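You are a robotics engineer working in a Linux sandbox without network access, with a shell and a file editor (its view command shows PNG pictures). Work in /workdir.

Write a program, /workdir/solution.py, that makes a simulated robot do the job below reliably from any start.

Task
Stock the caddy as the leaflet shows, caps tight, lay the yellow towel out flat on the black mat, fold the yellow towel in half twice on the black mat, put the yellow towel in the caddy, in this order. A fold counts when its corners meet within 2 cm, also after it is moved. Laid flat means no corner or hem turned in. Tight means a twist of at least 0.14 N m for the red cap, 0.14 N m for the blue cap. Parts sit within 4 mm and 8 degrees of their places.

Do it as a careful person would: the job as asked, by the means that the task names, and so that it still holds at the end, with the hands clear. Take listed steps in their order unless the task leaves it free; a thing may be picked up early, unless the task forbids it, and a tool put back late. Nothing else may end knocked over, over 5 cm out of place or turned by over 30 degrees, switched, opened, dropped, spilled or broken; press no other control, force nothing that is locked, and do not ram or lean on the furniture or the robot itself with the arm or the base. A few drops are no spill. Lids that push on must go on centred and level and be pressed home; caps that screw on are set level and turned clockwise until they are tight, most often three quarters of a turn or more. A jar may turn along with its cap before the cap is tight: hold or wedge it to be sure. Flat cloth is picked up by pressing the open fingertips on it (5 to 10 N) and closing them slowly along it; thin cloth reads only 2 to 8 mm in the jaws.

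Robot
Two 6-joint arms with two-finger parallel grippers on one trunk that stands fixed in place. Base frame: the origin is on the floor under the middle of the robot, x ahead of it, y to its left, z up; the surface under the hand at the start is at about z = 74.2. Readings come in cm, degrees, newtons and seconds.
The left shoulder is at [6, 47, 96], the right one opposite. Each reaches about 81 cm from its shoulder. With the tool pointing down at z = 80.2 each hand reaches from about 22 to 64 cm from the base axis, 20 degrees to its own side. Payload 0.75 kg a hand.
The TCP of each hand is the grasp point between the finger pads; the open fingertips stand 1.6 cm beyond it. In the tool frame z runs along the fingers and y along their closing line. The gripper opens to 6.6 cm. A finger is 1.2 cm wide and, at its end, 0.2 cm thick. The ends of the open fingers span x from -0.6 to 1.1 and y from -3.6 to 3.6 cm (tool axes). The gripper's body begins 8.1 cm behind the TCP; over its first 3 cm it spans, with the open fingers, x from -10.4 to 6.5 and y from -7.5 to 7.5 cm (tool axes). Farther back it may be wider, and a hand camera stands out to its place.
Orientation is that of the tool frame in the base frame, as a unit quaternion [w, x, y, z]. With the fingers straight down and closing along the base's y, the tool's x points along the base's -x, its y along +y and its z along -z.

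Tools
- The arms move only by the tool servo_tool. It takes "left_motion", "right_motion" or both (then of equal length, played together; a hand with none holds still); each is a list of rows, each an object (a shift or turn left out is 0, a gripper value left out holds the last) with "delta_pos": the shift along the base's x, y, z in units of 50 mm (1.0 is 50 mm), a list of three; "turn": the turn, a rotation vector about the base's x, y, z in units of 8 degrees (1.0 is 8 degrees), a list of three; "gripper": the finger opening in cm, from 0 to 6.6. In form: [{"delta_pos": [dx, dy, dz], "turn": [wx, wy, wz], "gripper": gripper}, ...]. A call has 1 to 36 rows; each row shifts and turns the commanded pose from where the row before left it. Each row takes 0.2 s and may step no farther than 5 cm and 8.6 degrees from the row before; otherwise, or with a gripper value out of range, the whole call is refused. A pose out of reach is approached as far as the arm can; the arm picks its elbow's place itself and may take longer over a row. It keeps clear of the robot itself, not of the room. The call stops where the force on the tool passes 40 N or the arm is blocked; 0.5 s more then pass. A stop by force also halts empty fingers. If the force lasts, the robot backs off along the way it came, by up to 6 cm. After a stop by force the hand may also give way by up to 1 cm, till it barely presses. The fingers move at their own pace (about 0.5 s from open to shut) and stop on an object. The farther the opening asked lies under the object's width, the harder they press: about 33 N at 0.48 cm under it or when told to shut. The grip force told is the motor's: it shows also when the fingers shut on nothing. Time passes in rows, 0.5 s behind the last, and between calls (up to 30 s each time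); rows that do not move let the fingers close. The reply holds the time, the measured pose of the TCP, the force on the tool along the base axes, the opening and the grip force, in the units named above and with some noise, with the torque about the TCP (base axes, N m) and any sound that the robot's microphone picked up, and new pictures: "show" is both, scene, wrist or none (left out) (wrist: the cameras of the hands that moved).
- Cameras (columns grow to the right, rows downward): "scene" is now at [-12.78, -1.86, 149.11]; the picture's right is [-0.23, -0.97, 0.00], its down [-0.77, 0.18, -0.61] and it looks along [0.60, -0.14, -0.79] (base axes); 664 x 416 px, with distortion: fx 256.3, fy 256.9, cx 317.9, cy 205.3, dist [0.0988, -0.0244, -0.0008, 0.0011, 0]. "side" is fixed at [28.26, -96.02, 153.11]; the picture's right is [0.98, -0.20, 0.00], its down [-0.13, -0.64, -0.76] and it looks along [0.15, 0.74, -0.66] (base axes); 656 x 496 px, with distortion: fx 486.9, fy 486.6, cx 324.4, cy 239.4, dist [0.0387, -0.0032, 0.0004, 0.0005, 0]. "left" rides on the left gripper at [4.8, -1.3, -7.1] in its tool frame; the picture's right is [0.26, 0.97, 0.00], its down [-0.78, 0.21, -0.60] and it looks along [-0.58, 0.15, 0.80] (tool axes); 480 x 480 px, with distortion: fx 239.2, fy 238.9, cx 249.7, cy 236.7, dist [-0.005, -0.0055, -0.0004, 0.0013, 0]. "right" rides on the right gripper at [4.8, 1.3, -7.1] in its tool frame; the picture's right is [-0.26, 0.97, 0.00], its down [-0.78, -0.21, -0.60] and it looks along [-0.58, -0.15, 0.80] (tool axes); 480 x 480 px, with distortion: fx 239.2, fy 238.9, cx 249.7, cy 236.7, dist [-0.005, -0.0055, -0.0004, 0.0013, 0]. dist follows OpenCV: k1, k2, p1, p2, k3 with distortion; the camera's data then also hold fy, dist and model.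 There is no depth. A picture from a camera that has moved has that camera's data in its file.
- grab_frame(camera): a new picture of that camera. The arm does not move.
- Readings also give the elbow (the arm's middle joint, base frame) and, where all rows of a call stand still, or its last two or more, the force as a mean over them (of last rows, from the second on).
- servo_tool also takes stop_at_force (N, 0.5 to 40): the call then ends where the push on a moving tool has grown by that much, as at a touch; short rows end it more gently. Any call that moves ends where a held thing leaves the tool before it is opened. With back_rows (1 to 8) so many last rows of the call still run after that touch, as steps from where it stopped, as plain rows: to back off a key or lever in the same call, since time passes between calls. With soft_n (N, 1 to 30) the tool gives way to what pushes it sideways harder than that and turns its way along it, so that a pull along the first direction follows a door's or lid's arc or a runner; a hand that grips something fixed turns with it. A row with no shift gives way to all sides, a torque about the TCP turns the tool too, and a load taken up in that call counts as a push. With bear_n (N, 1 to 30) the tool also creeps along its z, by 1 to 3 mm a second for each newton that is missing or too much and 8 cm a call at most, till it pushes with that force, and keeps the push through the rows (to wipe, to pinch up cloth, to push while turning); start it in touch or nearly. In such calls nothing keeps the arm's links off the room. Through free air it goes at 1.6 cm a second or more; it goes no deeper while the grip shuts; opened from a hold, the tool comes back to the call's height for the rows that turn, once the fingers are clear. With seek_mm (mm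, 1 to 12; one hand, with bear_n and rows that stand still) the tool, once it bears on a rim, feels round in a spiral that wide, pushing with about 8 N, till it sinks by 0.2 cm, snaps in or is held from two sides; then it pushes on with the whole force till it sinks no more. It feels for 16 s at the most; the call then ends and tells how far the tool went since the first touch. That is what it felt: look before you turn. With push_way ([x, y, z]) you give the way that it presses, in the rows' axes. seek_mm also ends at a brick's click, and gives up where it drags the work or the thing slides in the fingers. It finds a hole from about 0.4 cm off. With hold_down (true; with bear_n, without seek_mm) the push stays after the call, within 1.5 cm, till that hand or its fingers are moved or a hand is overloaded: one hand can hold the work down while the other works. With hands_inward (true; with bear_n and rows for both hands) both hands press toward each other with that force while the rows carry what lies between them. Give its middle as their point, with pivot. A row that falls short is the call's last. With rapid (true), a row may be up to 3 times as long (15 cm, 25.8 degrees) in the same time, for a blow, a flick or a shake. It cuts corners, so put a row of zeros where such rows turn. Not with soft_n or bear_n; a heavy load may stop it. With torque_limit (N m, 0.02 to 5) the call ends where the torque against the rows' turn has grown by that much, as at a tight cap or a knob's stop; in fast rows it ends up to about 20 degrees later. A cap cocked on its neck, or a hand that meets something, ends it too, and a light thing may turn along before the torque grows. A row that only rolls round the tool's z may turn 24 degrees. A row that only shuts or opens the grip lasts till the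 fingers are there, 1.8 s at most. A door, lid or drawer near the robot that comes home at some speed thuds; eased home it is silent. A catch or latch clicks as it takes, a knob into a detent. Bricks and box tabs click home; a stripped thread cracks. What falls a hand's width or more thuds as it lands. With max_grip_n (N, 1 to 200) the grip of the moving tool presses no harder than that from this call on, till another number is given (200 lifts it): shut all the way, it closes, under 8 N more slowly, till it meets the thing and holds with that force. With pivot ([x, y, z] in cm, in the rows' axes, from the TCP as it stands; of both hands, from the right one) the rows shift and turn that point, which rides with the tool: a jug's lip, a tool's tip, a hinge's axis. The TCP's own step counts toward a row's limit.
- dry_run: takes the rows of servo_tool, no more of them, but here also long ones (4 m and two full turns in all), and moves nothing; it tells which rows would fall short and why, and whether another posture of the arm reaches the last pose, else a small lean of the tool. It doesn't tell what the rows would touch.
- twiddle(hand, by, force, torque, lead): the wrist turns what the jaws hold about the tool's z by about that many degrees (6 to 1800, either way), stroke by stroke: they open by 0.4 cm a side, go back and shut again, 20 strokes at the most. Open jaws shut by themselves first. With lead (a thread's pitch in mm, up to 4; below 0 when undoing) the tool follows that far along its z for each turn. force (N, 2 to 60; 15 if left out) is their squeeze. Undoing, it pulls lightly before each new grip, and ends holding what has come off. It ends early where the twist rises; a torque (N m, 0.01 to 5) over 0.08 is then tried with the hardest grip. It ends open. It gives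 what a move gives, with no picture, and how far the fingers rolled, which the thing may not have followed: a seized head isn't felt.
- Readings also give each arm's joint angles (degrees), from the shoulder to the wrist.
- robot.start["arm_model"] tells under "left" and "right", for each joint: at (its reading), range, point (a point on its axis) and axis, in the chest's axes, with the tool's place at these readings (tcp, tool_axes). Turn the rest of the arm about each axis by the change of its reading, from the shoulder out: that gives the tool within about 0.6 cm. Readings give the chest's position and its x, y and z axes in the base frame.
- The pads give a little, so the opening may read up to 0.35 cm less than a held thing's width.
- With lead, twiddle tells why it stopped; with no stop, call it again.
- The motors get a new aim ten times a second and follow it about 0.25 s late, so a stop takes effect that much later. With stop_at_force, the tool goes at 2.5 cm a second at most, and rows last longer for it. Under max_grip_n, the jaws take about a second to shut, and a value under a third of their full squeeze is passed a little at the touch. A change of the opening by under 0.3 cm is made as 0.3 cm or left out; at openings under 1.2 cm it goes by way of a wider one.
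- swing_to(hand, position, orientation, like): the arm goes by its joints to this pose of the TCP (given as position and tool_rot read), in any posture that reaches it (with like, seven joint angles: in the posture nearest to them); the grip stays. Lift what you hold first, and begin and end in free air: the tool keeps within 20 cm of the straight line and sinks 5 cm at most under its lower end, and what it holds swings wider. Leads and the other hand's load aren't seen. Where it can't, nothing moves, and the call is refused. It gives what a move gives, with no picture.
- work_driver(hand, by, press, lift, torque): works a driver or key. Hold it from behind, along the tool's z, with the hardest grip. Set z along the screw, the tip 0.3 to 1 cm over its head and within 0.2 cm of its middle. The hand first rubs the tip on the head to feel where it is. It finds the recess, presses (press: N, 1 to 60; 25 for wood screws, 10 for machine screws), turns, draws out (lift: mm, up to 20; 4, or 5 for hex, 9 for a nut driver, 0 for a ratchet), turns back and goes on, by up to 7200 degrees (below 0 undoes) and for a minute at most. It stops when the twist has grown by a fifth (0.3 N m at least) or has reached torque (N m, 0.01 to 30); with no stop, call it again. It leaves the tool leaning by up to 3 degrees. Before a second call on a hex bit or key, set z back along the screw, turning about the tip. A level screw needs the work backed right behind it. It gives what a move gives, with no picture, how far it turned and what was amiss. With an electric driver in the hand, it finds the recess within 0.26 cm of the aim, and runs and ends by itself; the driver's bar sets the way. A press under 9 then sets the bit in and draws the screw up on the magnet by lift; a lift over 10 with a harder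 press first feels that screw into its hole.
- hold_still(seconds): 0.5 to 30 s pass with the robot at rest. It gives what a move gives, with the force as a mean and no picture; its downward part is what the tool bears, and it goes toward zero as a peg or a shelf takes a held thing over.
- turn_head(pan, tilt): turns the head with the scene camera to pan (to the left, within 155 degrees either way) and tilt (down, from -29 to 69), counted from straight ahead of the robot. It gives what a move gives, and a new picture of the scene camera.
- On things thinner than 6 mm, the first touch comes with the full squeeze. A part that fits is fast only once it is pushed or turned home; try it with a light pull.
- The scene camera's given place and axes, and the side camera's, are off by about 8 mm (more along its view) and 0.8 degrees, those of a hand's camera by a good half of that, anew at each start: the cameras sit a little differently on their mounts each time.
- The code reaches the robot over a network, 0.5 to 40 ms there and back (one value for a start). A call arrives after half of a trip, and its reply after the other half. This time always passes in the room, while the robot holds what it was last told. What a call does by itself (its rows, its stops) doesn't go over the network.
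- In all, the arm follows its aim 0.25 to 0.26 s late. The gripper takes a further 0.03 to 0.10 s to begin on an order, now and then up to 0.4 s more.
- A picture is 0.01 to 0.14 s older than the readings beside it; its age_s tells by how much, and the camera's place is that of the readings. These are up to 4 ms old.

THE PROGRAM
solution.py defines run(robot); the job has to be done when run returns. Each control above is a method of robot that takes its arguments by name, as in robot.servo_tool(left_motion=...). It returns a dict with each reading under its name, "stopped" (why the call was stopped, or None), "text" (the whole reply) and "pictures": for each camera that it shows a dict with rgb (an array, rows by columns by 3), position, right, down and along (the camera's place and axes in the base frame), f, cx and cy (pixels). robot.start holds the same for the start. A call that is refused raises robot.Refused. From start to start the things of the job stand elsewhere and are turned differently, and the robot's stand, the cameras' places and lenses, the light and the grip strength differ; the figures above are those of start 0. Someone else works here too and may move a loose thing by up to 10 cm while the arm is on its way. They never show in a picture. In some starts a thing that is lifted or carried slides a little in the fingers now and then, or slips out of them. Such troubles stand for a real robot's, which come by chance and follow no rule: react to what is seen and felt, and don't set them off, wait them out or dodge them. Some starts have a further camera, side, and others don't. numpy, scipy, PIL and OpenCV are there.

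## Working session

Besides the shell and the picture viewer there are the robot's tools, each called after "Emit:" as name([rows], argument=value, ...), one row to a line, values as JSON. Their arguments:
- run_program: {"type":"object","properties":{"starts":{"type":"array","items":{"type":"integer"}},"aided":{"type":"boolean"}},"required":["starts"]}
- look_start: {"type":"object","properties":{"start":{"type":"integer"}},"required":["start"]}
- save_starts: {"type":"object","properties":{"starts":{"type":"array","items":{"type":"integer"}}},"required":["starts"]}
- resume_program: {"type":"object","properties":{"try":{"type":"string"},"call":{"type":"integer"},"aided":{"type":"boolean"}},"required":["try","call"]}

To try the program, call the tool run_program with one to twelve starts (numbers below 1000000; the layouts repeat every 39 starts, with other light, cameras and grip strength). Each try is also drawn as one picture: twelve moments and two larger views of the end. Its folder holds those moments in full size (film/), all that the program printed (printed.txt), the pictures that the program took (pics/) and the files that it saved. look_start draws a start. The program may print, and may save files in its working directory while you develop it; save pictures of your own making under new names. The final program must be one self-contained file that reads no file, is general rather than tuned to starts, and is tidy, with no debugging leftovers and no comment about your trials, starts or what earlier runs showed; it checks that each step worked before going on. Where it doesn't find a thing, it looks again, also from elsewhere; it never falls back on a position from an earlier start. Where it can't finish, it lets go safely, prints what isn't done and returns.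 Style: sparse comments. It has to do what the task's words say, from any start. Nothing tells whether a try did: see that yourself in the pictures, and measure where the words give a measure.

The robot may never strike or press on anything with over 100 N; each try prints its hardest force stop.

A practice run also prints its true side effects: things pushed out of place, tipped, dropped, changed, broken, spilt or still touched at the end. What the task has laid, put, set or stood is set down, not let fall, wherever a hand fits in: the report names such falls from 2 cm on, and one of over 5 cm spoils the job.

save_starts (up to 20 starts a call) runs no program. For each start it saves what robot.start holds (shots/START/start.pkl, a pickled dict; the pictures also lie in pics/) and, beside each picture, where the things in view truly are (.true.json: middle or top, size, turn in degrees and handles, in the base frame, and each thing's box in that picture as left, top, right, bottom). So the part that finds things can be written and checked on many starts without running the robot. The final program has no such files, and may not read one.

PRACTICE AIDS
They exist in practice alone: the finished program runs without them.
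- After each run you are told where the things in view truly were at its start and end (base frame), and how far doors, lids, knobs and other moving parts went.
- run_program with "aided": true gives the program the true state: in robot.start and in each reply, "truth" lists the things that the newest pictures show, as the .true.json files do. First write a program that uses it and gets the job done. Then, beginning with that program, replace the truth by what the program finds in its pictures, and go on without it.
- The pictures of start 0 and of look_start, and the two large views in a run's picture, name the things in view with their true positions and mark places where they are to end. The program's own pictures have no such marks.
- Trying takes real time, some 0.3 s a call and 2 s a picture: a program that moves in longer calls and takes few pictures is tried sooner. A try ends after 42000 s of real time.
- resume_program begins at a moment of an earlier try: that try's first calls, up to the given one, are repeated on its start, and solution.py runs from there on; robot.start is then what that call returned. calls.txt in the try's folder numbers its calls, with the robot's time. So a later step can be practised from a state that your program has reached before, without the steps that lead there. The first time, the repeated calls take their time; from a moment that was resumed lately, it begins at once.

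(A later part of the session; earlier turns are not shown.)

```bash
cd /workdir; cat src/50_cloth.py
```

```text
# ---------------------------------------------------------------- the towel

TOWEL = 32.0
CLOTH = MAT_TOP + 0.2
NIPPED, CLOSEST = 0.06, 23.0
BAY_SIZE = 21.6
PINCH_FORCE, SLIDE_FORCE = 7, 3
ROUNDS_TO_START = 5
TABLETOP = Chart((16, -72), (76, 58), 0.25)


class Shape:
    """The towel's outline, seen from above."""

    def __init__(self, chart, contour):
        self.cell = chart.cell
        self.rim = np.column_stack([chart.low + contour[:, 0, ::-1] * chart.cell, np.full(len(contour), CLOTH)])
        self.inside = chart.xy[cv2.drawContours(np.zeros(chart.xy.shape[:2], np.uint8), [contour], 0, 1, -1) > 0]
        self.area, self.middle = len(self.inside) * chart.cell ** 2, at_height(self.inside.mean(0), CLOTH)

    def around(self, point, radius=3.5):
        """The bearing into the cloth from a point of its rim, and the angle that it fills there."""
        near = self.inside[np.linalg.norm(self.inside - point[:2], axis=1) < radius]
        return bearing(near.mean(0) - point[:2]), 360 * len(near) * self.cell ** 2 / (math.pi * radius ** 2)

    def closest(self, point):
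        return at_height(self.inside[np.linalg.norm(self.inside - point[:2], axis=1).argmin()], CLOTH)

    def entry(self, point, way):
        """Where the line through `point` along the bearing `way` enters the cloth."""
        offsets = self.rim - point
        aside = abs(offsets @ heading(way + 90))
        depths = offsets[aside < aside.min() + 0.6] @ heading(way)
        return point + np.median(depths[depths < depths.min() + 1.5]) * heading(way)

    def squared(self, point, way, back=3.0):
        """Where the two edges cross that meet near `point`; a corner itself may be curled."""
        for side in (1, -1, 1):
            along, across = way + 45 * side, way - 45 * side
            point = point + (self.entry(point + back * heading(across), along) - point) @ heading(along) * heading(along)
        return point

    def straddled(self, tip, way, width):
        """The middle of the deepest line across a tip on which the cloth is narrower than `width`."""
        along, across = np.array([heading(way)[:2], heading(way + 90)[:2]]) @ (self.inside - tip[:2]).T
        for depth in np.arange(4.0, 1.6, -0.1):
            band = across[along < depth]
            if np.ptp(band) < width:
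                break
        return tip + depth * heading(way) + (band.min() + band.max()) / 2 * heading(way + 90)

    def tip(self, way, near=None, within=4.0):
        """The point of the rim that lies farthest back against the bearing `way`."""
        depth = self.rim @ heading(way)
        if near is not None:
            depth = depth + 3 * np.maximum(np.linalg.norm(self.rim - near, axis=1) - within, 0)
        return self.rim[depth.argmin()]

    def corners(self):
        """Near right, far right, far left and near left, and the bearing of the sides that run ahead."""
        ahead = wrap(cv2.minAreaRect(self.rim[:, :2].astype(np.float32))[2], 90)
        return [self.tip(ahead + 45 + 90 * k) for k in range(4)], ahead

    def stray(self, corners):
        """How far the rim strays from the quadrilateral."""
        polygon = np.array(corners, np.float32)[:, :2].copy()
        return max(abs(cv2.pointPolygonTest(polygon, (float(x), float(y)), True)) for x, y, _ in self.rim)


def spot_towel(view, chart=TABLETOP, z=CLOTH):
    hue = chart.lay(view, view.share["yellow"], z) > 0.5
    if hue.sum() * chart.cell ** 2 < 3:
        return None
    paint = chart.lay(view, view.field["yellow"], z)
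    mask = (hue & (paint > 0.3 * np.median(paint[hue]))).astype(np.uint8)
    return Shape(chart, max(cv2.findContours(mask, cv2.RETR_EXTERNAL, cv2.CHAIN_APPROX_NONE)[0], key=cv2.contourArea))


def top_corner(view, tip, way):
    """The topmost of the corners that lie at `tip`: the thin shadows of its edges fence it in."""
    middle, z = tip + 5 * heading(way), CLOTH + 0.3
    chart = Chart(middle - 8, middle + 8, 0.05)
    light, paint = np.log(chart.lay(view, view.rgb[..., :2].sum(2), z) + 8), chart.lay(view, view.field["yellow"], z)
    free, disc = paint > 0.3 * np.percentile(paint, 85), cv2.getStructuringElement(cv2.MORPH_ELLIPSE, (11, 11))
    for axis, (blur_x, blur_y), size in ((0, (4, 1), (11, 1)), (1, (1, 4), (1, 11))):
        smooth = cv2.GaussianBlur(light, (0, 0), blur_x, sigmaY=blur_y)
        free &= (cv2.morphologyEx(smooth, cv2.MORPH_BLACKHAT, np.ones(size)) < 0.035) & (abs(np.gradient(smooth, axis=axis)) < 0.04)
    patches = cv2.connectedComponents(cv2.erode(free.astype(np.uint8), disc))[1]
    seeds = patches[(chart.distance(tip + 9 * heading(way)) < 2.5) & (patches > 0)]
    if not seeds.size:
        raise Failure("the towel's corners are not in sight")
    top = chart.xy[cv2.dilate((patches == np.bincount(seeds).argmax()).astype(np.uint8), disc) > 0]
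    return at_height(top[(top @ heading(way)[:2]).argmin()], CLOTH)


class Hold:
    """A pinch at a point of the rim: at a "tip", a "square" corner or an "edge". `way` leads from there into the cloth.

    The inner finger stands `depth` in along the bearing `into`; the outer one pushes the rim up against it."""

    def __init__(self, point, way, kind="tip", into=None, depth=2.8, aside=0.0, yaw=None, lean=6, step=0.125):
        self.point, self.way, self.kind, self.lean = point, way, kind, lean
        self.into = way if into is None else into
        self.yaw = self.into + 90 if yaw is None else yaw
        self.grip, self.opening, self.step, self.push = depth * heading(self.into) + aside, depth + 0.9, step, 0.0

    def deepen(self):
        self.grip, self.opening, self.step = self.grip + 0.6 * heading(self.into), self.opening + 0.8, self.step + 0.12

    def dip(self, opening):
        """The tilt that has the outer finger on the mat while the inner one stands on the layers."""
        return min(math.degrees(self.step / opening), 12)

    def middle(self):
        return self.point + self.grip - self.opening / 2 * heading(self.into)

    def standing(self, arm):
        return arm.standing(self.middle() - 0.2 * UP, self.yaw, self.lean, self.into, self.dip(self.opening))

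    def pose(self, arm):
        pose = self.standing(arm)[0]
        if pose is None:
            raise Failure(f"the {arm.name} hand can't reach the towel")
        return pose

    def find(self, view, within=3.5):
        shape = spot_towel(view, Chart(self.point - within - 6, self.point + within + 6, 0.1))
        if shape is None:
            raise Failure("the towel is not where it was")
        point = shape.entry(self.point, self.way) if self.kind == "edge" else shape.tip(self.way, self.point, within)
        if self.kind == "square":
            point = min(shape.squared(point, self.way), point, key=lambda one: span(one, point) > 2)
        if self.kind == "stack":
            self.grip = shape.straddled(point, self.way, self.opening - 0.2) - 0.6 * heading(self.way) - point
        if span(point, self.point) > within + 2:
            raise Failure("the towel is not where it was")
        note("find", self.kind, point, point - self.point, wrap(shape.around(point)[0] - self.way), shape.around(point)[1], self.grip)  #dbg
        self.point = point


class Tuck(Hold):
    """A pinch that closes across the way into the cloth, and gathers all layers into a ridge.

    At a "stack" of corners both fingers stand on the mat; a "heap" is taken wherever the fingers come down."""

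    def __init__(self, point, way, kind, depth, opening, lean=6):
        super().__init__(point, way, kind, way + 90, yaw=way, lean=lean, step=0.0)
        self.grip, self.opening = depth * heading(way), opening

    def deepen(self):
        self.grip, self.opening = self.grip + 0.5 * heading(self.way), min(self.opening + 0.8, WIDE_OPEN)
        self.push += 1.2 * (self.kind == "stack")

    def middle(self):
        return self.point + self.grip

    def find(self, view, within=3.5):
        if self.kind != "heap":
            super().find(view, within)


class Stroke(namedtuple("Stroke", "corner way distance")):
    """One finger holds the cloth `distance` behind a corner; the other wipes the corner out along the bearing `way`."""

    def pose(self, arm):
        point = self.corner - self.distance * heading(self.way) - 0.2 * UP
        pose, cost = arm.standing(point, self.way - 90 * arm.side, into=self.way, dip=1.5)
        return pose if cost < 45 and arm.joints(pose.shifted(4 * heading(self.way)))[2] > 40 else None


def fingertips(arm):
    return arm.pose.at(TIP)


class Folder:
    def __init__(self, rig, mat):
        self.rig, self.mat = rig, mat
        self.near = mat.p[0] - MAT_SIZE[0] / 2
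        self.held, self.slants, self.tried = {}, {}, []
        self.layered, self.bay = False, None
        self.rounds_left, self.doubts = OPT["rounds"], []

    def verify(self, good, fault):
        """A fault calls for a new start, as long as there are rounds left for one."""
        note("verify", good, fault, self.rounds_left, clock())  #dbg
        if not good and clock() > OPT["again"]: return self.doubts.append(fault)  #dbg
        if not good and self.rounds_left >= ROUNDS_TO_START:
            raise Failure(fault)
        self.doubts += [fault] * (not good)

    def holding(self, arm, point, turn):
        return arm.facing(point, 0, turn, TIP, self.slants.get(arm, 0 * UP))

    def survey(self):
        shape = self.rig.search(spot_towel, "towel")
        report("survey", shape)  #dbg
        return shape

    def glance(self):
        shape = spot_towel(self.rig.overview())
        if shape is None:
            raise Failure("the towel is not in sight")
        report("glance", shape)  #dbg
        return shape

    def sweep(self, ways, dips, width, force, steps):
        """Bears down and takes the jaws to `width`, while the finger on the side that `ways` points to stands still."""
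        rig, left = self.rig, steps
        while left > 0:
            rows = {}
            for arm, way in ways.items():
                side = arm.pose.R[:, 1] * np.sign(arm.pose.R[:, 1] @ heading(way))
                roll = np.cross(side, UP) * np.clip(dips[arm] - math.degrees(side[2]), -8, 8) / steps
                side = at_height(side, 0)
                widths = np.linspace(arm.width, max(width, 1.3), left + 1).tolist() + [0.0] * (width == 0)
                shift, out = side * (arm.width - width) / 2, heading(arm.outward(arm.read.p))
                slack = at_height(arm.read.p - arm.aim.p + 0.15 * unit(shift) + 0.4 * out * np.clip(2 * unit(shift) @ out, -1, 1), 0)
                rows[arm] = [{"delta_pos": (slack / 5).tolist()}, {"delta_pos": [0, 0, 0]}] + [
                    {"delta_pos": (side * (before - after) / 10).tolist(), "turn": (roll / 8 * (after > 0)).tolist(), "gripper": after}
                    for before, after in zip(widths, widths[1:])] + [{"gripper": width}]
                arm.aim = arm.aim.nudged(np.r_[slack + shift, left * roll])
            was = {arm: fingertips(arm) + arm.width / 2 * heading(way) for arm, way in ways.items()}  #dbg
            reply = rig.play(rows, bear_n=force, push_way=DOWN, max_grip_n=200)
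            note("sweep", *(arm.width for arm in ways), "anchor slid", *(fingertips(arm) + arm.width / 2 * heading(way) - was[arm] for arm, way in ways.items()), (reply["stopped"] or "")[:60])  #dbg
            cut_short = reply["stopped"] and "limit" not in reply["stopped"]
            left = left - 1 if cut_short and any(abs(arm.width - width) > 0.9 for arm in ways) else 0

    def gather(self, arms):
        for _ in range(3):
            if self.rig.jaws(arms, 0, 0, bear_n=PINCH_FORCE, push_way=DOWN, max_grip_n=200)["stopped"] is None:
                return

    def touch(self, goals, force):
        self.rig.steer({arm: goal.raised(3) for arm, goal in goals.items()}, step=2.0)
        self.rig.descend(goals, 1.4, 0.5)
        self.rig.press(goals, force, 4)
        note("pressed", *(arm.pose.to(goal)[:3] for arm, goal in goals.items()), *(fingertips(arm) for arm in goals))  #dbg

    def creep(self, arm, shift):
        """Moves the fingertips by `shift` while they bear down."""
        end = fingertips(arm) + shift
        for _ in range(5):
            shift = at_height(end - fingertips(arm), 0)
            if norm(shift) < 0.2:
                break
            count = 1 + math.ceil(norm(shift) / 0.7)
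            arm.aim = arm.aim.shifted(shift)
            self.rig.play({arm: [{"delta_pos": (shift / count / 5).tolist()}] * count}, bear_n=SLIDE_FORCE, push_way=DOWN)
            note("crept", shift, end - fingertips(arm), arm.aim.p - arm.read.p)  #dbg

    def pinch(self, holds):
        rig, missing = self.rig, dict(holds)
        self.slants = {arm: slant for arm, slant in self.slants.items() if arm in self.held}
        for _ in range(3):
            rig.travel({arm: hold.pose(arm).raised(7) for arm, hold in missing.items()}, 88, grip=WIDE_OPEN)
            for arm, hold in missing.items():
                hold.find(rig.look(arm))
            rig.play({arm: [{"gripper": hold.opening}] for arm, hold in missing.items()})
            self.touch({arm: hold.pose(arm) for arm, hold in missing.items()}, PINCH_FORCE)
            for arm, hold in missing.items():
                self.creep(arm, hold.push * heading(hold.way))
            grips = {arm: hold.grip + at_height(fingertips(arm) - hold.middle(), 0) for arm, hold in missing.items()}
            if any(isinstance(hold, Tuck) for hold in missing.values()):
                self.gather(missing)
            else:
                self.sweep({arm: hold.into for arm, hold in missing.items()}, {arm: hold.dip(2.0) for arm, hold in missing.items()}, 0, PINCH_FORCE - 1, 3)
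            was = [LOG[-1]["reply"][arm.name + "_finger_force"] for arm in missing]  #dbg
            rig.jaws(missing, 0, 0, max_grip_n=22)
            note("squeeze", *was, *(LOG[-1]["reply"][arm.name + "_finger_force"] for arm in missing))  #dbg
            for arm in missing: snap(rig, arm, "shut")  #dbg
            lifted = {arm: [arm.pose.raised(3)] for arm in missing}
            for _ in range(2):
                with suppress(Failure):
                    rig.move(lifted, step=0.8)
                    break
            for arm, hold in list(missing.items()):
                note("grip", grips[arm], arm.width, LOG[-1]["reply"][arm.name + "_finger_force"])  #dbg
                if 2 * NIPPED < arm.width < 1.4:
                    missing.pop(arm).grip = grips[arm]
                    self.held[arm] = fingertips(arm), wrap(bearing(arm.pose.R[:, 1]) - 90 - arm.outward(hold.point))
                else:
                    hold.deepen()
            if not missing:
                return
        raise Failure("the towel doesn't come into the fingers")

    def iron(self, strokes):
        goals = {arm: stroke.pose(arm) for arm, stroke in strokes.items()}
        self.rig.travel({arm: goal.raised(5) for arm, goal in goals.items()}, 82, grip=0)
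        self.touch(goals, 2)
        for arm in goals: snap(self.rig, arm, "anchored")  #dbg
< truncated lines 292-536 >
...ahead, sides

    def flatten(self):
        """Gives the corners and the bearing of the towel, once it lies flat on the mat."""
        lays, y = 0, np.clip(-8, self.mat.p[1] - 3, self.mat.p[1] + 3)
        late = clock() + OPT["late"]  #dbg
        while self.rounds_left >= 0:
            self.rounds_left -= 1
            try:
                shape, corners, ahead, sides = self.state()
                if CLOSEST + 2 < max(sides[::2]) < TOWEL - 2 < min(sides[1::2]) and shape.stray(corners) < 2.5:
                    self.unhem(corners, ahead, sides)
                    shape, corners, ahead, sides = self.state()
                far = near = 0
                opened = min(sides) > TOWEL - 6 and shape.area > 0.92 * TOWEL ** 2 and shape.stray(corners) < 3
                if opened:
                    far, near = self.tidy(corners, ahead)
                    shape, corners, ahead, sides = self.state()
                smooth = min(sides) > TOWEL - 2 and shape.stray(corners) < 1.75 and shape.area > 1.03 * TOWEL ** 2
                note("judged", opened, smooth, far, near)  #dbg
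                if opened and clock() > late: smooth, far, near = True, 0, 0; note("LATE")  #dbg
                if opened and smooth and max(far, near) < 1 and self.on_mat(corners) and abs(ahead) < 12:
                    return corners, ahead
                if self.rounds_left < 0:
                    break
                if clock() > late + 100: self.rounds_left = -1; break  #dbg
                holds = self.hems(corners, ahead, (-90, 90))
                reached = all(hold.standing(arm)[1] < 60 for arm, hold in holds.items())
                lays += 1
                if sides[0] < CLOSEST + 1 or shape.area < 0.7 * TOWEL ** 2 or not reached or lays > (7 if opened else 3):
                    lays = 0
                    self.spread(shape)
                elif near > 1.2 or (max(far, near) > 1 and self.on_mat(corners)) or sides[0] < TOWEL - 3:
                    self.pinch({arm: Hold(hold.point, hold.way, yaw=hold.way - 90 * arm.side, depth=2.4) for arm, hold in holds.items()})
                    self.lay_away(shape.middle)
                else:
                    self.pinch(holds)
                    self.lay_out(shape.middle, y)
            except Failure as failure:
                note("FAIL", failure)  #dbg
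                self.drop()
        raise Failure("the towel doesn't come to lie flat")

    def folded(self, sizes):
        """Gives the corners and the bearing of the towel, if it lies on the mat as a rectangle of these sides."""
        shape, corners, ahead, sides = self.state()
        if abs(sides - np.tile(sizes, 2)).max() > 4.5 or shape.stray(corners) > 3.2 or not self.on_mat(corners):
            raise Failure("the fold is not even")
        return corners, ahead

    def drape(self, grips, middle, ahead, angle, line, length):
        """Hangs the towel from each hand's (offset, yaw), turns it by `angle`, draws its lower half onto the mat with
        the hem at `line`, and brings the held edge back toward that hem. So the held corners need not turn over."""
        was, way, ways = heading(ahead), heading(ahead + angle), {}
        start, end = middle + 14 * was, line - 7 * way
        legs = [(-7, length + 3)] * 3 + [(-6, length - 0.5), (3, length - 3), (11, length - 6.5), (22, 16.5),
                                         (20, 12), (15, 12), (7.5, 6)]
        for arm, (offset, yaw) in grips.items():
            ways[arm] = [(middle + offset + 6 * was + 14 * UP, yaw)]
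            ways[arm] += [(start + (end - start) * k + rot(0, 0, k * angle) @ offset + (length + 3) * UP, yaw + k * angle)
                          for k in (0, 0.25, 0.5, 0.75)]
            ways[arm] += [(line + rot(0, 0, angle) @ offset + by * way + height * UP, yaw + angle) for by, height in legs]
        self.lead({arm: stops[:8] for arm, stops in ways.items()}, 3.0)
        snap(self.rig, None, "hang")  #dbg
        self.lead({arm: stops[8:13] for arm, stops in ways.items()}, 2.0)
        snap(self.rig, None, "drawn")  #dbg
        self.lead({arm: stops[13:] for arm, stops in ways.items()}, 2.0)
        snap(self.rig, None, "over")  #dbg

    def fold_once(self, corners, ahead):
        """Leaves a strip that runs ahead, with the corners on its right."""
        holds, across = self.hems(corners, ahead, (-90, -90)), heading(ahead + 90)
        self.pinch(holds)
        self.layered = True
        first, second = (hold.point for hold in holds.values())
        middle, line = (first + second) / 2, vec(max(self.near + 20, 46.5), min(self.mat.p[1] + 5.5, -17), CLOTH)
        grips = {arm: (hold.point - middle + (hold.grip @ across) * across, hold.yaw) for arm, hold in holds.items()}
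        self.drape(grips, middle, ahead, 90 - ahead, line, TOWEL - 0.8)
        near, far = (Hold(line + vec(0.8, -2.6, 0) + rot(0, 0, 90 - ahead) @ (hold.point - middle), hold.way + 90 - ahead, "square")
                     for hold in holds.values())
        near.find(self.rig.look(self.rig.left), 4.5)
        far.find(self.rig.look(self.rig.right), 4.5)
        turn = rot(0, 0, bearing(near.point - far.point) - bearing(first - second))
        ends = {arm: (near.point + far.point) / 2 + turn @ (hold.point + hold.grip - 0.3 * heading(ahead) - middle) for arm, hold in holds.items()}
        note("ends", *ends.values())  #dbg
        self.lead({arm: [(at_height(end, CLOTH + 2.2), 0)] for arm, end in ends.items()}, 1.5)
        self.release(*holds, at=ends, rise=0.9, lift=5.0)
        self.rig.park(self.rig.left)
        for mark, inset, way in ((far, -0.8, -75), (near, 0.8, -105)):
            self.iron({self.rig.right: Stroke(mark.point + vec(inset, 0, 0), way, 4.2)})
            goal, top = mark.point + vec(0, 0.5, 0), top_corner(self.rig.look(self.rig.right), mark.point, mark.way)
            note("@first", top - goal, top, towel())  #dbg
            if abs(top[1] - goal[1]) > 1.0:
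                self.slide(top, vec(top[0], goal[1], CLOTH), mark.way)
                top = self.sight(mark.point, mark.way)[0]
                note("@first", top - goal, top, towel())  #dbg
            self.verify(span(top, goal) < 2.0, "the corners of the first fold don't meet")

    def take_corners(self, arm, hold):
        """Lifts the corners that lie on each other in one pinch, and gives the place where they lay."""
        for _ in range(3):
            self.pinch({arm: hold})
            start = at_height(self.held[arm][0], CLOTH)
            self.lead({arm: [(start + 5 * heading(hold.way) + 6.5 * UP, None)]}, 2.0)
            view, chart = self.rig.look(arm), Chart(start - 3, start + 3, 0.1)
            left_behind = chart.lay(view, view.share["yellow"], CLOTH)[chart.distance(start - 0.8 * heading(hold.way)) < 1.8].mean()
            note("@peeled", left_behind, start, towel())  #dbg
            if left_behind < 0.03:
                return start
            self.lead({arm: [(start + 2 * UP, None)]}, 2.0)
            self.release(arm, at={arm: start}, rise=0.6, opening=5.0)
            self.pat(start, hold.way)
            hold.deepen()
        raise Failure("the lowest corner doesn't come into the fingers")

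    def sight(self, corner, way):
        """Of the corners that lie on each other near `corner`: the topmost, the outermost, and where their outer edges cross."""
        arm = self.rig.right
        pose = arm.facing(corner + heading(way) + 7 * UP, 0, np.clip(wrap(way - arm.outward(corner)), -140, 140), TIP)
        self.rig.travel({arm: pose}, 82, grip=WIDE_OPEN)
        view, outermost, outline = self.rig.look(arm), Hold(corner, way), Hold(corner, way, "square")
        outermost.find(view)
        outline.find(view)
        top = top_corner(view, outermost.point, way)
        note("@sight", "right", top, outline.point, outermost.point, towel())  #dbg
        return top, outermost.point, outline.point

    def pat(self, point, yaw):
        """Presses the ridge that a tuck has left flat."""
        arm = self.rig.right
        goal = arm.standing(point + 0.4 * UP, yaw, 0)[0]
        self.rig.travel({arm: goal.raised(5)}, 82, grip=0)
        self.touch({arm: goal}, 8)
        self.rig.press([arm], 8, 6)
        self.rig.move({arm: [arm.pose.raised(6)]}, step=2.0)
        snap(self.rig, arm, "patted")  #dbg

    def crease(self, start, way, inward):
        """Presses half a towel's length of a fold, from `start` along the bearing `way`. A crease keeps the layers in register."""
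        rig, arm, along = self.rig, self.rig.right, heading(way)
        middle = start + TOWEL / 4 * along
        yaw = arm.outward(middle) + wrap(inward - arm.outward(middle), 180)
        rig.travel({arm: arm.facing(middle + 9 * UP, 0, yaw - arm.outward(middle), TIP)}, 84, grip=WIDE_OPEN)
        shape = spot_towel(rig.look(arm), Chart(middle - 14, middle + 14, 0.1), CLOTH + 0.5)
        if shape is None:
            raise Failure("the towel is not where it was")
        for by in (-3.3, 3.3, 0):
            one, other = (shape.entry(middle + (by + aside) * along, inward) for aside in (-3, 3))
            point = at_height((one + other) / 2 + 0.2 * heading(inward), CLOTH + 0.2)
            goal, cost = arm.standing(point, yaw + np.clip(wrap(bearing(other - one) - way), -8, 8), 0)
            if cost < 35:
                rig.steer({arm: goal.raised(3)}, step=3.0)
                rig.descend({arm: goal}, 1.6, 0.5)
                rig.press([arm], 12, 7)
                note("creased", point, fingertips(arm) - point, cost)  #dbg
                if not by: snap(rig, arm, "crease")  #dbg
                rig.move({arm: [arm.pose.raised(3.2)]}, step=3.0)

    def slide(self, tip, goal, way):
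        """Draws the top half with the fingertips, so that its corner goes from `tip` to `goal`; the fold rolls along."""
        rig, arm = self.rig, self.rig.right
        pose = arm.standing(tip + 3.5 * heading(way) + 0.3 * UP, arm.outward(tip), 0)[0]
        if pose is None:
            raise Failure("the right hand can't reach the towel")
        rig.travel({arm: pose.raised(5)}, 80, grip=0)
        self.touch({arm: pose}, SLIDE_FORCE)
        self.creep(arm, goal - tip)
        rig.command({arm: [Pose(arm.read.p, arm.aim.R), Pose(arm.read.p + 6 * UP, arm.aim.R)]}, step=2.0)

    def halve(self, corners, ahead):
        """Drapes the strip, so that its near corners come to lie on the other two. Gives the place of those.

        The hands work close together, so they lean apart."""
        rig, (left, right) = self.rig, self.rig.arms
        along, across = heading(ahead), heading(ahead + 90)
        pair = Tuck(corners[0], ahead + 45, "stack", 2.4, WIDE_OPEN)
        spine = Hold(corners[3], ahead - 45, "tip", ahead, 2.4, -1.0 * across, ahead - 90, 33, 0.25)
        start = self.take_corners(right, pair)
        self.slants[right] = 34 * across
        self.lead({right: [(start + 3 * UP, ahead + 45)]})
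        rig.steer({right: self.holding(right, *self.held[right])})
        snap(self.rig, right, "leant")  #dbg
        self.pinch({left: spine})
        self.slants[left] = -self.slants[right]
        apart = max((spine.point + spine.grip - start) @ across - 0.5, 10.5)
        line = vec(max(self.near + 11, 37), start[1] + 1.5, CLOTH)
        middle = start
        for again in range(3):
            self.drape({left: (apart * across, ahead - 90), right: (0 * UP, ahead + 45)}, middle, ahead, -ahead, line, TOWEL - 1.6)
            self.lead({left: [(self.held[left][0], None)], right: [(self.held[right][0], 95)]})
            snap(rig, left, "lower"); snap(rig, right, "lower")  #dbg
            low = sorted(truth("yellow towel", "own_corners").tolist(), key=lambda c: c[2])[:2]  #dbg
            note("pair", vec(*low[1]) - low[0], low)  #dbg
            if span(*low) < 1.5 or again == OPT["rehang"]: break  #dbg
            middle = line + 2 * along
        mark = Hold(line + vec(-1.4, -1.2, 0), 45, "square")
        mark.find(rig.look(right), 4.5)
        end = mark.point + rot(0, 0, -ahead) @ pair.grip + vec(0.3, 0, 0)
        note("@end", mark.point, pair.grip, end, apart, towel())  #dbg
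        self.lead({left: [(end + vec(0.7, apart, 3.2), -90)], right: [(end + 3.2 * UP, 45)]}, 1.5)
        self.release(left, rise=1.6, lift=5.0)
        self.guide({left: fingertips(left) + vec(0, 10, 4)})
        rig.park(left)
        self.slants = {}
        self.lead({right: [(end + 2.8 * UP, 45)]}, 1.5)
        self.release(right, at={right: end}, rise=1.2, opening=5.0)
        self.pat(end, 45)
        return mark.point

    def fold_again(self, corners, ahead):
        """Leaves a square with all four corners at its near right."""
        for by in (0, TOWEL / 2):
            self.crease(corners[3] + by * heading(ahead), ahead, ahead - 90)
        self.pat(corners[1] + 1.5 * heading(ahead + 135), ahead + 45)
        snap(self.rig, self.rig.right, "creased")  #dbg
        lower = self.halve(corners, ahead)
        top, _, outline = self.sight(lower, 45)
        goal = lower + vec(0.4, 0.2, 0)
        for _ in range(2):
            if 1.2 < span(top, outline) < 5 and 1.0 < span(top, goal):
                self.slide(top, goal, 45)
                top, _, outline = self.sight(lower, 45)
        note("errors", span(top, goal), span(top, outline))  #dbg
        self.verify(span(top, goal) < 1.5 and span(top, outline) < 1.9, "the corners of the second fold don't meet")

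    def stow(self, corners, ahead, bay):
        """Carries the towel by all four corners at once, and lays it down along a diagonal of the bay."""
        arm, way, slope = self.rig.right, ahead + 45, bay.R @ heading(-135)
        start, self.bay = self.take_corners(arm, Tuck(corners[0], way, "stack", 2.4, WIDE_OPEN, 0)), bay
        yaw = arm.outward(start) + self.held[arm][1] + wrap(bearing(-slope) - way)
        self.lead({arm: [(start + 9 * heading(way) + 27 * UP, None)]}, 2.0)
        self.lead({arm: [(bay.p - 9 * slope + height * UP, yaw) for height in (27, 22, 22)]}, 2.0)
        snap(self.rig, None, "hang")  #dbg
        self.lead({arm: [(bay.p + by * slope + height * UP, yaw) for by, height in ((-8, 20), (-2, 17), (3.5, 12), (7.5, 6), (9, 2.2))]}, 1.5)
        self.release(arm, rise=0.9, opening=5.0)
        self.pat(bay.p + 9 * slope, yaw)
        top, _, outline = self.sight(bay.p + 11.5 * slope, bearing(-slope))
        self.rig.travel({arm: arm.facing(bay.p + 3 * slope, 0, 30 * arm.side, vec(2, 0, 20))}, 88, grip=WIDE_OPEN); snap(self.rig, arm, "bay")  #dbg
        shape = self.rig.search(lambda view: spot_towel(view, z=CADDY_TOP), "towel")
        reach = abs(bay.local(shape.rim)[:, :2]).max()
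        note("@stowed", shape.area, bay.local(shape.middle), reach, span(top, outline), towel())  #dbg
        self.verify(reach < BAY_SIZE / 2 + 1.5 and 0.12 < shape.area / TOWEL ** 2 < 0.31 and span(top, outline) < 2.6,
                    "the towel doesn't lie evenly folded in the caddy")
```

```bash
cd /workdir; sed -n 288,540p src/50_cloth.py; cat src/90_main.py
```

```text
        goals = {arm: stroke.pose(arm) for arm, stroke in strokes.items()}
        self.rig.travel({arm: goal.raised(5) for arm, goal in goals.items()}, 82, grip=0)
        self.touch(goals, 2)
        for arm in goals: snap(self.rig, arm, "anchored")  #dbg
        self.sweep({arm: stroke.way + 180 for arm, stroke in strokes.items()}, dict.fromkeys(goals, -1.5), WIDE_OPEN, 2, 7)
        for arm in goals: snap(self.rig, arm, "swept")  #dbg
        self.rig.move({arm: [arm.pose.raised(7)] for arm in goals}, step=2.0)
        for arm in goals: snap(self.rig, arm, "ironed")  #dbg

    def lead(self, ways, step=3.0):
        """Leads the fingertips that hold the towel along straight legs, given as (point, yaw)."""
        paths = {arm: [] for arm in ways}
        for stops in zip(*ways.values()):
            excess = sum(heading(arm.outward(point)) * max(norm(point - arm.shoulder) - FULL_REACH, 0)
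                         for arm, (point, _) in zip(ways, stops))
            stops = [(point - excess, yaw) for point, yaw in stops]
            turns = {arm: self.held[arm][1] if yaw is None else np.clip(wrap(yaw - arm.outward(point)), -150, 150)
                     for arm, (point, yaw) in zip(ways, stops)}
            count = max(1, *(math.ceil(max(norm(point - self.held[arm][0]) / step, abs(turns[arm] - self.held[arm][1]) / 40))
                             for arm, (point, _) in zip(ways, stops)))
            for arm, (point, _) in zip(ways, stops):
                (start, was), turn = self.held[arm], turns[arm]
                paths[arm] += [self.holding(arm, start + (point - start) * k, was + (turn - was) * k)
                               for k in np.arange(1, count + 1) / count]
                self.held[arm] = point, turn
        self.rig.move(paths, step=4.9)
        note("led", *(fingertips(arm) for arm in ways), *(arm.width for arm in self.held))  #dbg
        if not all(NIPPED < arm.width < 1.4 for arm in self.held):
            raise Failure("the towel is not in the fingers")

    def release(self, *arms, at=None, rise=0.4, lift=7.0, opening=2.2):
        rig = self.rig
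        goals = {arm: self.holding(arm, at_height((at or {}).get(arm, self.held[arm][0]), MAT_TOP + rise), self.held[arm][1])
                 for arm in arms}
        rig.descend(goals, 0.8, 0.0)
        if at:
            rig.settle(goals, 0.3, 2)
        for arm in arms: snap(rig, arm, "down")  #dbg
        rig.jaws(arms, *sorted({min(opening, 2.2), opening}))
        note("open", *(fingertips(arm) - goal.at(TIP) for arm, goal in goals.items()))  #dbg
        for arm in arms:
            del self.held[arm]
        self.guide({arm: goal.at(TIP) + lift * UP for arm, goal in goals.items()})
        for arm in arms: snap(rig, arm, "freed")  #dbg

    def guide(self, points):
        """Takes empty fingertips to these points and keeps the way that they face."""
        self.rig.steer({arm: self.holding(arm, point, wrap(bearing(arm.pose.R[:, 1]) - 90 - arm.outward(point)))
                        for arm, point in points.items()}, step=2.0)

    def drop(self):
        """After a failure: whatever is still held is lowered onto the table and let go."""
        self.held = {arm: (fingertips(arm), turn) for arm, (_, turn) in self.held.items() if arm.width > NIPPED}
        with suppress(Failure):
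            if any(point[2] > CLOTH + 9 for point, _ in self.held.values()):
                middle = np.mean([point for point, _ in self.held.values()], 0)
                spot = vec(np.clip(middle[0], self.near + 16, self.near + 24), np.clip(middle[1], self.mat.p[1] - 6, 20), 0)
                self.lead({arm: [(at_height(point, CLOTH + 46), None), (at_height(point + spot - middle, CLOTH + 46), None),
                                 (at_height(point + spot - middle, CLOTH + 3), None)] for arm, (point, _) in self.held.items()}, 4.0)
        with suppress(Failure):
            if self.held:
                self.release(*self.held, rise=1.5)
        self.held = {}
        self.rig.jaws(self.rig.arms, 3.0)

    def trail(self, arm, hold):
        """Hangs the towel from one hand and draws it out across the table, so that a corner trails."""
        (point, turn), x = self.held[arm], self.near + 14
        start, yaw = vec(x, -14 * arm.side, CLOTH + 47), arm.outward(point) + turn - hold.way - 90 * arm.side
        self.lead({arm: [(0.75 * at_height(point, CLOTH + 26) + 0.25 * at_height(start, CLOTH + 26), None),
                         (start, yaw), (start, None)]}, 4.5)
        snap(self.rig, None, "hang")  #dbg
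        self.lead({arm: [(vec(x, 8 * arm.side, CLOTH + 32), yaw), (vec(x, 31 * arm.side, CLOTH + 11), yaw)]})
        shape = self.glance()
        tail = shape.tip(90 * arm.side)
        note("kite", norm(fingertips(arm) - tail), tail, *shape.around(tail))  #dbg
        if norm(fingertips(arm) - tail) > 1.5 * TOWEL:
            raise Failure("the towel is not in the fingers")
        return shape, tail

    def beside(self, arm, shape, tail):
        """A hold on one of the edges that meet at the tail."""
        count, options = len(shape.rim), []
        for step in (1, -1):
            rim = shape.rim[(np.linalg.norm(shape.rim - tail, axis=1).argmin() + step * np.arange(count)) % count]
            rim = rim[:(np.linalg.norm(rim - tail, axis=1) > 9.5).argmax() + 1]
            bend = abs(np.cross(unit(rim[-1] - rim[0]), rim - rim[0])[:, 2]).max()
            hold = Tuck(rim[-1], shape.around(rim[-1])[0], "edge", 1.3, 4.4)
            options.append((hold.standing(arm)[1] + 25 * bend - 2 * rim[-1][0], step, hold))
            note("beside", rim[-1], bend, options[-1][0])  #dbg
        return min(options)[2]

    def hang(self, start, way, length, body, square=True):
        """Lifts the towel by both hands and hangs it taut over `start`, across `way`; `square` turns the pads along it."""
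        left, right = (self.held[arm][0] for arm in self.rig.arms)
        line, across, apart = bearing(left - right), wrap(way, 180) + 90, np.clip(span(left, right) - 1, CLOSEST, 27.5)
        swing, rise, ways = wrap(across - line), 0.375 * (left + right) + 0.25 * body, {}
        for arm, (point, turn) in self.held.items():
            yaw, outward = arm.outward(point) + turn, arm.outward(start + heading(across) * arm.side * apart / 2)
            change = swing + square * wrap(line - yaw, 180)
            change -= 180 * np.sign(yaw + change - outward) * (abs(yaw + change - outward) > 175)
            note("hang", arm.name, turn, change - swing, swing, yaw + change - outward)  #dbg
            self.slants[arm] = 3 * (apart - 27.5) * arm.side * heading(across)
            ways[arm] = [(at_height(rise + (start - rise) * k, CLOTH + height) + heading(line + swing * k) * arm.side * apart / 2,
                          yaw + (0.2 + 0.8 * k) * change) for k, height in ((0, 15), (0.3, length), (0.65, length + 4), (1, length + 4))]
        self.lead(ways, 4.0)
        self.stretch(heading(across), TOWEL - 2.5 if square else TOWEL + 6)

    def stretch(self, across, limit):
        """Parts the hands till the towel holds them back, then eases off."""
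        (left, right), lags = self.rig.arms, []
        for _ in range(14):
            self.rig.command({arm: [arm.aim.shifted(0.6 * arm.side * across)] for arm in self.held})
            lags.append((left.aim.p - left.read.p - right.aim.p + right.read.p) @ across)
            pull, apart = lags[-1] - min(lags), span(fingertips(left), fingertips(right))
            note("stretch", apart, lags[-1])  #dbg
            if pull > 0.45 or apart > limit:
                break
        middle, apart = (self.held[left][0] + self.held[right][0]) / 2, max(apart - pull - 0.2, CLOSEST)
        self.lead({arm: [(middle + across * arm.side * apart / 2, None)] for arm in self.held})
        snap(self.rig, None, "hang")  #dbg

    def lay(self, start, way, length, drag):
        """Lays the hanging towel down from `start` along the bearing `way`, and draws it that way all the while."""
        middle = sum(point for point, _ in self.held.values()) / 2
        legs = [(length * k * (2 - k) + drag * k, max(length * (1 - k), 2)) for k in (0.02, 0.15, 0.3, 0.5, 0.7, 0.85, 1)]
        ways = {arm: [(at_height(point - middle + start + by * heading(way), CLOTH + height), arm.outward(point) + turn) for by, height in legs]
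                for arm, (point, turn) in self.held.items()}
        self.lead(ways, 2.5)
        return {arm: stops[-1][0] for arm, stops in ways.items()}

    def lay_away(self, body):
        """Lays the towel away from the robot, which turns it over."""
        start = vec(self.near + 3, 0, CLOTH)
        self.hang(start, 0, TOWEL - 1, body)
        self.lay(start, 0, TOWEL - 1, min(6, 35 - start[0]))
        self.release(*self.rig.arms, rise=0.9, lift=5)

    def lay_out(self, body, y):
        """Lays the towel toward the robot."""
        start = vec(min(self.near + TOWEL + 10.5, 69.5), y, CLOTH)
        self.hang(start, 180, TOWEL - 1, body)
        self.release(*self.rig.arms, at=self.lay(start, 180, TOWEL - 1, 6), rise=0.8, lift=5)

    def nearest(self, point):
        return min(self.rig.arms, key=lambda arm: span(point, arm.shoulder))

    def first_hold(self, shape):
        """A tip of the heap; or the middle of a folded towel, where only the top layer comes up."""
        stowed, options = self.bay and span(shape.closest(self.bay.p), self.bay.p) < 5, []
        if stowed or self.layered:
            point, self.layered = shape.closest(self.bay.p if stowed else shape.middle), False
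            return self.nearest(point), Tuck(point + 0.7 * UP, self.nearest(point).outward(point), "heap", 0, 5.0)
        for point in shape.rim[::4]:
            arm, (way, angle) = self.nearest(point), shape.around(point)
            cost = angle + 6 * max(span(point, arm.shoulder) - 58, 0) + 60 * sum(span(point, other) < 3 for other in self.tried)
            options.append((cost - 4 * span(point, shape.middle), len(options), arm, point, way))
        arm, point, way = min(options)[2:]
        self.tried.append(point)
        return arm, Tuck(point, way, "tip", 2.2, 4.4)

    def spread(self, shape):
        """Gets two neighbouring corners into the hands, and lays the towel open by them."""
        rig = self.rig
        arm, hold = self.first_hold(shape)
        for swaps in range(4):
            other = rig.arms[arm is rig.left]
            self.pinch({arm: hold})
            shape, tail = self.trail(arm, hold)
            if swaps and norm(fingertips(arm) - tail) > 42 - 3 * swaps:
                break
            self.lead({arm: [(vec(self.near + 14, 26 * arm.side, CLOTH + 2), None)]})
            self.release(arm)
            rig.park(arm)
            way = shape.around(tail)[0]
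            hold = Hold(tail, way, yaw=way + 90 * other.side)
            arm = other if hold.standing(other)[1] < 70 else arm
        else:
            raise Failure("no corner of the towel is found")
        self.pinch({other: self.beside(other, shape, tail)})
        start, way = vec(self.near + 5, 7 * other.side, CLOTH), -12 * other.side
        self.hang(start, way, 0.8 * TOWEL, shape.middle, square=False)
        self.lay(start, way, 0.8 * TOWEL, 4)
        self.release(other)
        rig.park(other)
        shape = self.glance()
        corner = shape.tip(way)
        note("second", corner, *shape.around(corner), norm(corner - fingertips(arm)))  #dbg
        if not CLOSEST < norm(corner - fingertips(arm)) < TOWEL + 5:
            raise Failure("the towel doesn't open")
        way = shape.around(corner)[0]
        self.pinch({other: Hold(corner, way, yaw=way - 90 * other.side)})
        self.lay_away(shape.middle)

    def hems(self, corners, ahead, yaws):
        return {arm: Hold(corner, ahead - 45 * arm.side, "square", ahead, 2.2, 1.2 * heading(ahead - 90 * arm.side), ahead + yaw)
                for arm, corner, yaw in zip(self.rig.arms, (corners[3], corners[0]), yaws)}

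    def on_mat(self, corners):
        return all((abs(self.mat.local(corner)[:2]) < vec(*MAT_SIZE) / 2 + 0.4).all() for corner in corners)

    def inspect(self, corners):
        """For each hand's (corner, bearing into the cloth): where the corner belongs, and the cloth's nearest point."""
        self.rig.travel({arm: arm.facing(corner + 3 * heading(way), 0, 30 * arm.side, vec(1, 0, 15))
                         for arm, (corner, way) in corners.items()}, 88, grip=WIDE_OPEN)
        found = {}
        for arm, (corner, way) in corners.items():
            shape = spot_towel(self.rig.look(arm), Chart(corner - 13, corner + 13, 0.1))
            if shape is None:
                raise Failure("the towel is not where it was")
            ideal = shape.squared(corner, way, 5.5)
            nearest = shape.rim[np.linalg.norm(shape.rim - ideal, axis=1).argmin()]
            found[arm] = ideal, nearest if (nearest - ideal) @ heading(way) > 0 else ideal
            note("inspect", arm.name, ideal, span(*found[arm]), shape.around(shape.tip(way, ideal), 2.5)[1], towel())  #dbg
        return found

    def tidy(self, corners, ahead):
        """Wipes out the corners that are turned in; gives by how much the far ones and the near ones still are."""
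        worst = []
        for pair in ((2, 1), (3, 0)):
            ways = {arm: ahead + 45 + 90 * k for arm, k in zip(self.rig.arms, pair)}
            found, strokes = self.inspect({arm: (corners[k], ways[arm]) for arm, k in zip(ways, pair)}), {}
            for arm, (ideal, nearest) in found.items():
                gap, way = span(ideal, nearest), ways[arm] + 180
                stroke = Stroke(ideal, way + np.clip(wrap(bearing(ideal - nearest) - way), -20, 20), max(2 * gap + 1.2, 3.5))
                if 0.8 < gap < 4 and stroke.pose(arm):
                    strokes[arm] = stroke
            if strokes:
                self.iron(strokes)
                found.update(self.inspect({arm: (stroke.corner, ways[arm]) for arm, stroke in strokes.items()}))
            worst.append(max(span(*points) for points in found.values()))
        return worst

    def unhem(self, corners, ahead, sides):
        """Wipes outward at both ends of the side hems, of which one lies turned in."""
        for corner, length, inward, outward in zip(corners, sides[[0, 2, 2, 0]], (0, 180, 180, 0), (-90, -90, 90, 90)):
            stroke = Stroke(corner + 2.2 * heading(ahead + inward), ahead + outward, min(TOWEL + 1.5 - length, 6.5))
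            able = [arm for arm in self.rig.arms if stroke.pose(arm)]
            if able and length < TOWEL - 2:
                arm = min(able, key=lambda one: span(corner, one.shoulder))
                self.iron({arm: stroke})
                self.rig.park(arm)

    def state(self):
        shape = self.survey()
        corners, ahead = shape.corners()
        sides = vec(*(span(corners[k - 1], corners[k]) for k in range(4)))
        note("state", shape.area, ahead, sides, shape.stray(corners), self.on_mat(corners), clock(), *(corner[:2] for corner in corners))  #dbg
        return shape, corners, ahead, sides

    def flatten(self):
        """Gives the corners and the bearing of the towel, once it lies flat on the mat."""
        lays, y = 0, np.clip(-8, self.mat.p[1] - 3, self.mat.p[1] + 3)
# ---------------------------------------------------------------- the job

def fold_and_stow(folder, stocker):
    """Gives what is left in doubt."""
    while True:
        try:
            folder.doubts.clear()
            folder.fold_once(*folder.flatten())
            folder.fold_again(*folder.folded((TOWEL / 2, TOWEL)))
            folder.stow(*folder.folded((TOWEL / 2, TOWEL / 2)), stocker.bay())
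            return folder.doubts
        except Failure as failure:
            note("FAIL", failure)  #dbg
            folder.drop()
            if clock() > OPT["again"]: raise  #dbg
            if folder.rounds_left < 0:
                raise


def run(robot):
    rig, undone = Rig(robot), ["stocking the caddy", "laying out, folding and stowing the towel"]
    try:
        mat = rig.calibrate()
        stocker = Stocker(rig, mat)
        stocker.stock()
        undone.pop(0)
        choose(rig)  #dbg
        doubts = fold_and_stow(Folder(rig, mat), stocker)
        print(f"Not done: {'; '.join(doubts)}." if doubts else "Done.")
    except (Failure, robot.Refused) as failure:
        print(f"Not done: {', '.join(undone)} ({failure}).")
    with suppress(Failure, robot.Refused):
        rig.park(*rig.arms)
```

```bash
cd /workdir; for v in 13 14 15; do echo "=== v$v"; awk '/def turn_over|def halve|def fold_again|def fold_twice|def fold_second/{p=1} /def stow/{p=0} p' dev/cloth_v$v.py; done
```

```text
=== v13
    def fold_again(self, corners, ahead):
        """Takes the near end of the strip over onto the far one. The hands work close together, so they lean apart."""
        rig, (left, right) = self.rig, self.rig.arms
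        along, across, inward = heading(ahead), heading(ahead + 90), heading(ahead + 135)
        pair = Tuck(corners[0], ahead + 45, "stack", 2.4, WIDE_OPEN)
        spine = Hold(corners[3], ahead - 45, "tip", ahead, 2.4, -1.0 * across, ahead - 90, 33, 0.3)
        start = self.take_corners(right, pair)
        self.slants[right] = 34 * across
        self.lead({right: [(start + 3 * UP, ahead + 45)]})
        snap(self.rig, right, "leant")  #dbg
        self.pinch({left: spine})
        self.slants[left] = -self.slants[right]
        apart, middle = max((spine.point + spine.grip - start) @ across - 1, 10.0), np.mean(corners, 0)
        draw = (max(self.near + 5, 33) - middle[0]) * along
        mark, start = Hold(corners[1] + draw, ahead + 135, "square"), start + ((middle + draw - start) @ along) * along

        def over(by, height, yaw):
            point = start + by * along + height * UP
            self.lead({left: [(point + apart * across, ahead - 90)], right: [(point, ahead + yaw)]}, 2.0)

        for leg in ((-10.5, 10.5, 45), (-5, 12, 45), (1, 12, 55), (5.5, 9.5, 55)):
            over(*leg)
        mark.find(rig.look(right))
        corner = mark.point - 0.7 * along + 0.2 * across
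        end = corner + (pair.grip @ heading(pair.way) + 5.3) * inward
        note("@end", mark.point, pair.grip, end, apart, towel())  #dbg
        over(7.5, 8, -45)
        self.lead({left: [(end + 10.2 * across + 1.5 * along + 3.5 * UP, ahead - 90)], right: [(end + 3.5 * UP, ahead - 45)]}, 1.5)
        self.release(left, rise=1.6, lift=5.0)
        self.guide({left: fingertips(left) + vec(-4, 8, 5)})
        rig.park(left)
        self.slants = {right: 30 * inward}
        self.lead({right: [(end + 3.3 * UP, ahead - 45)]}, 1.5)
        self.release(right, at={right: end}, rise=2.0, opening=5.0)
        self.slants = {}
        tip = self.pat(right, corner, ahead + 135)
        note("protrusion", tip - corner, span(tip, corner))  #dbg

=== v14
    def fold_again(self, corners, ahead):
        """Takes the near end of the strip over onto the far one. The hands work close together, so they lean apart."""
        rig, (left, right) = self.rig, self.rig.arms
        along, across, middle = heading(ahead), heading(ahead + 90), np.mean(corners, 0)
        for by in (TOWEL / 2, 0):
            self.crease(corners[3] + by * along, ahead, ahead - 90)
        snap(rig, right, "creased")  #dbg
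        pair = Hold(corners[0], ahead + 45, "square", ahead, 3.3, 2.6 * across, ahead + 90, step=0.25)
        spine = Hold(corners[3], ahead - 45, "tip", ahead, 2.4, -1.0 * across, ahead - 90, 33, 0.25)
        start = self.take_corners(right, pair)
        self.slants[right] = 34 * across
        self.lead({right: [(start + 3 * UP, ahead + 90)]})
        rig.steer({right: self.holding(right, *self.held[right])})
        snap(self.rig, right, "leant")  #dbg
        self.pinch({left: spine})
        self.slants[left] = -self.slants[right]
        apart, draw = max((spine.point + spine.grip - start) @ across - 1, 10.0), (max(self.near + 5, 33) - middle[0]) * along
        mark, start = Hold(corners[1] + draw, ahead + 135, "square"), start + ((middle + draw - start) @ along) * along

        def over(point):
            return {left: [(point + apart * across, ahead - 90)], right: [(point, ahead + 90)]}

        for by, height in ((-10.5, 10.5), (-5, 12), (1, 12), (TOWEL / 2 - 6.5, 5.5)):
            self.lead(over(start + by * along + height * UP), 2.0)
        mark.find(rig.look(right))
        end = mark.point + (pair.grip @ across - 0.2) * across - (pair.grip @ along - 0.4) * along
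        note("@end", mark.point, pair.grip, end, apart, towel())  #dbg
        self.lead(over(end + 3.5 * UP), 1.5)
        self.release(left, rise=1.6, lift=5.0)
        self.guide({left: fingertips(left) + vec(0, 10, 4)})
        rig.park(left)
        self.slants = {}
        self.lead({right: [(end + 3 * UP, ahead + 90)]}, 1.5)
        self.release(right, at={right: end}, rise=1.3, lift=5.0)
        self.sight(mark.point, mark.way)  #dbg
        self.iron({right: Stroke(mark.point + 0.8 * across, ahead - 20, 4.6)})
        goal = mark.point - 0.6 * along
        for slides_left in (2, 1, 0):
            top, outer = self.sight(goal, mark.way)
            if span(top, goal) < 0.8 or not slides_left:
                break
            self.slide(top, goal, mark.way)

=== v15
    def turn_over(self, corners, ahead):
        """Takes the near end of the strip over and lands it a little short of the far one. Gives the far corner.

        The hands work close together, so they lean apart."""
        rig, (left, right) = self.rig, self.rig.arms
        along, across, middle = heading(ahead), heading(ahead + 90), np.mean(corners, 0)
        lean, slant, inset = 28, 42, 0.0
        if OPT["order"] < 0: lean, slant, inset = 6, 34, 0.75  #dbg
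        pair = Tuck(corners[0], ahead + 45, "stack", 2.4, WIDE_OPEN, lean)
        spine = Hold(corners[3], ahead - 45, "tip", ahead, 2.4, -1.0 * across, ahead - 90, 33, 0.25)
        start = self.take_corners(right, pair)
        self.slants[right] = 34 * across
        self.lead({right: [(start + 3 * UP, ahead + 45)]})
        rig.steer({right: self.holding(right, *self.held[right])})
        snap(self.rig, right, "leant")  #dbg
        self.pinch({left: spine})
        self.slants[left] = -self.slants[right]
        apart, draw = max((spine.point + spine.grip - start) @ across - 1, 10.0), (max(self.near + 5, 33) - middle[0]) * along
        mark, start = Hold(corners[1] + draw, ahead + 135, "square"), start + ((middle + draw - start) @ along) * along

        def over(by, height, yaw):
            point = start + by * along + height * UP
            self.lead({left: [(point + apart * across, ahead - 90)], right: [(point, ahead + yaw)]}, 2.0)

        for leg in ((-10.5, 10.5, 45), (-5, 11.5, 45), (1, 11.5, 55), (5.5, 8.8, 55)):
            over(*leg)
        mark.find(rig.look(right))
        end = mark.point - 5.6 * along + 2.1 * across + (pair.grip @ heading(pair.way)) * heading(mark.way)
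        end = end + inset * (across - along)  #dbg
        note("@end", mark.point, pair.grip, end, apart, towel())  #dbg
        over(7, 7.3, -45)
        self.lead({left: [(mark.point - 6.8 * along + 15.3 * across + 3.5 * UP, ahead - 90)], right: [(end + 3.5 * UP, ahead - 45)]}, 1.5)
        self.release(left, rise=1.6, lift=5.0)
        self.guide({left: fingertips(left) + vec(-4, 8, 5)})
        rig.park(left)
        self.slants = {right: slant * heading(mark.way)}
        self.lead({right: [(end + 3.3 * UP, ahead - 45)]}, 1.5)
        self.release(right, at={right: end}, rise=2.2, opening=5.0)
        self.slants = {}
        return mark.point - 0.8 * along

    def fold_again(self, corners, ahead):
        """With the top half landed short, both halves' corners are in sight; then the top ones are drawn onto the others."""
        along, across, way = heading(ahead), heading(ahead + 90), ahead + 135
        for by in (TOWEL / 2, 0):
            self.crease(corners[3] + by * along, ahead, ahead - 90)
        snap(self.rig, self.rig.right, "creased")  #dbg
        top, lower, outline = self.sight(self.turn_over(corners, ahead), way)
        landing = lower - 2.6 * along + 0.5 * across
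        for _ in range(2):
            turned_in = max((top - landing) @ heading(way) - 1.5, 0)
            self.iron({self.rig.right: Stroke(landing, ahead - 40, min(5.2 + 1.5 * turned_in, 10))})
            top, _, outline = self.sight(lower, way)
            if (top - landing) @ heading(way) < 2:
                break
        goal = lower - 0.5 * along + 0.3 * across
        for _ in range(3):
            if 0.6 < span(top, goal) < 6:
                self.slide(top, goal, way)
                top, _, outline = self.sight(lower, way)
        note("errors", span(top, goal), span(top, outline))  #dbg
        self.verify(span(top, goal) < 1.2 and span(top, outline) < 1.9, "the corners of the second fold don't meet")
```

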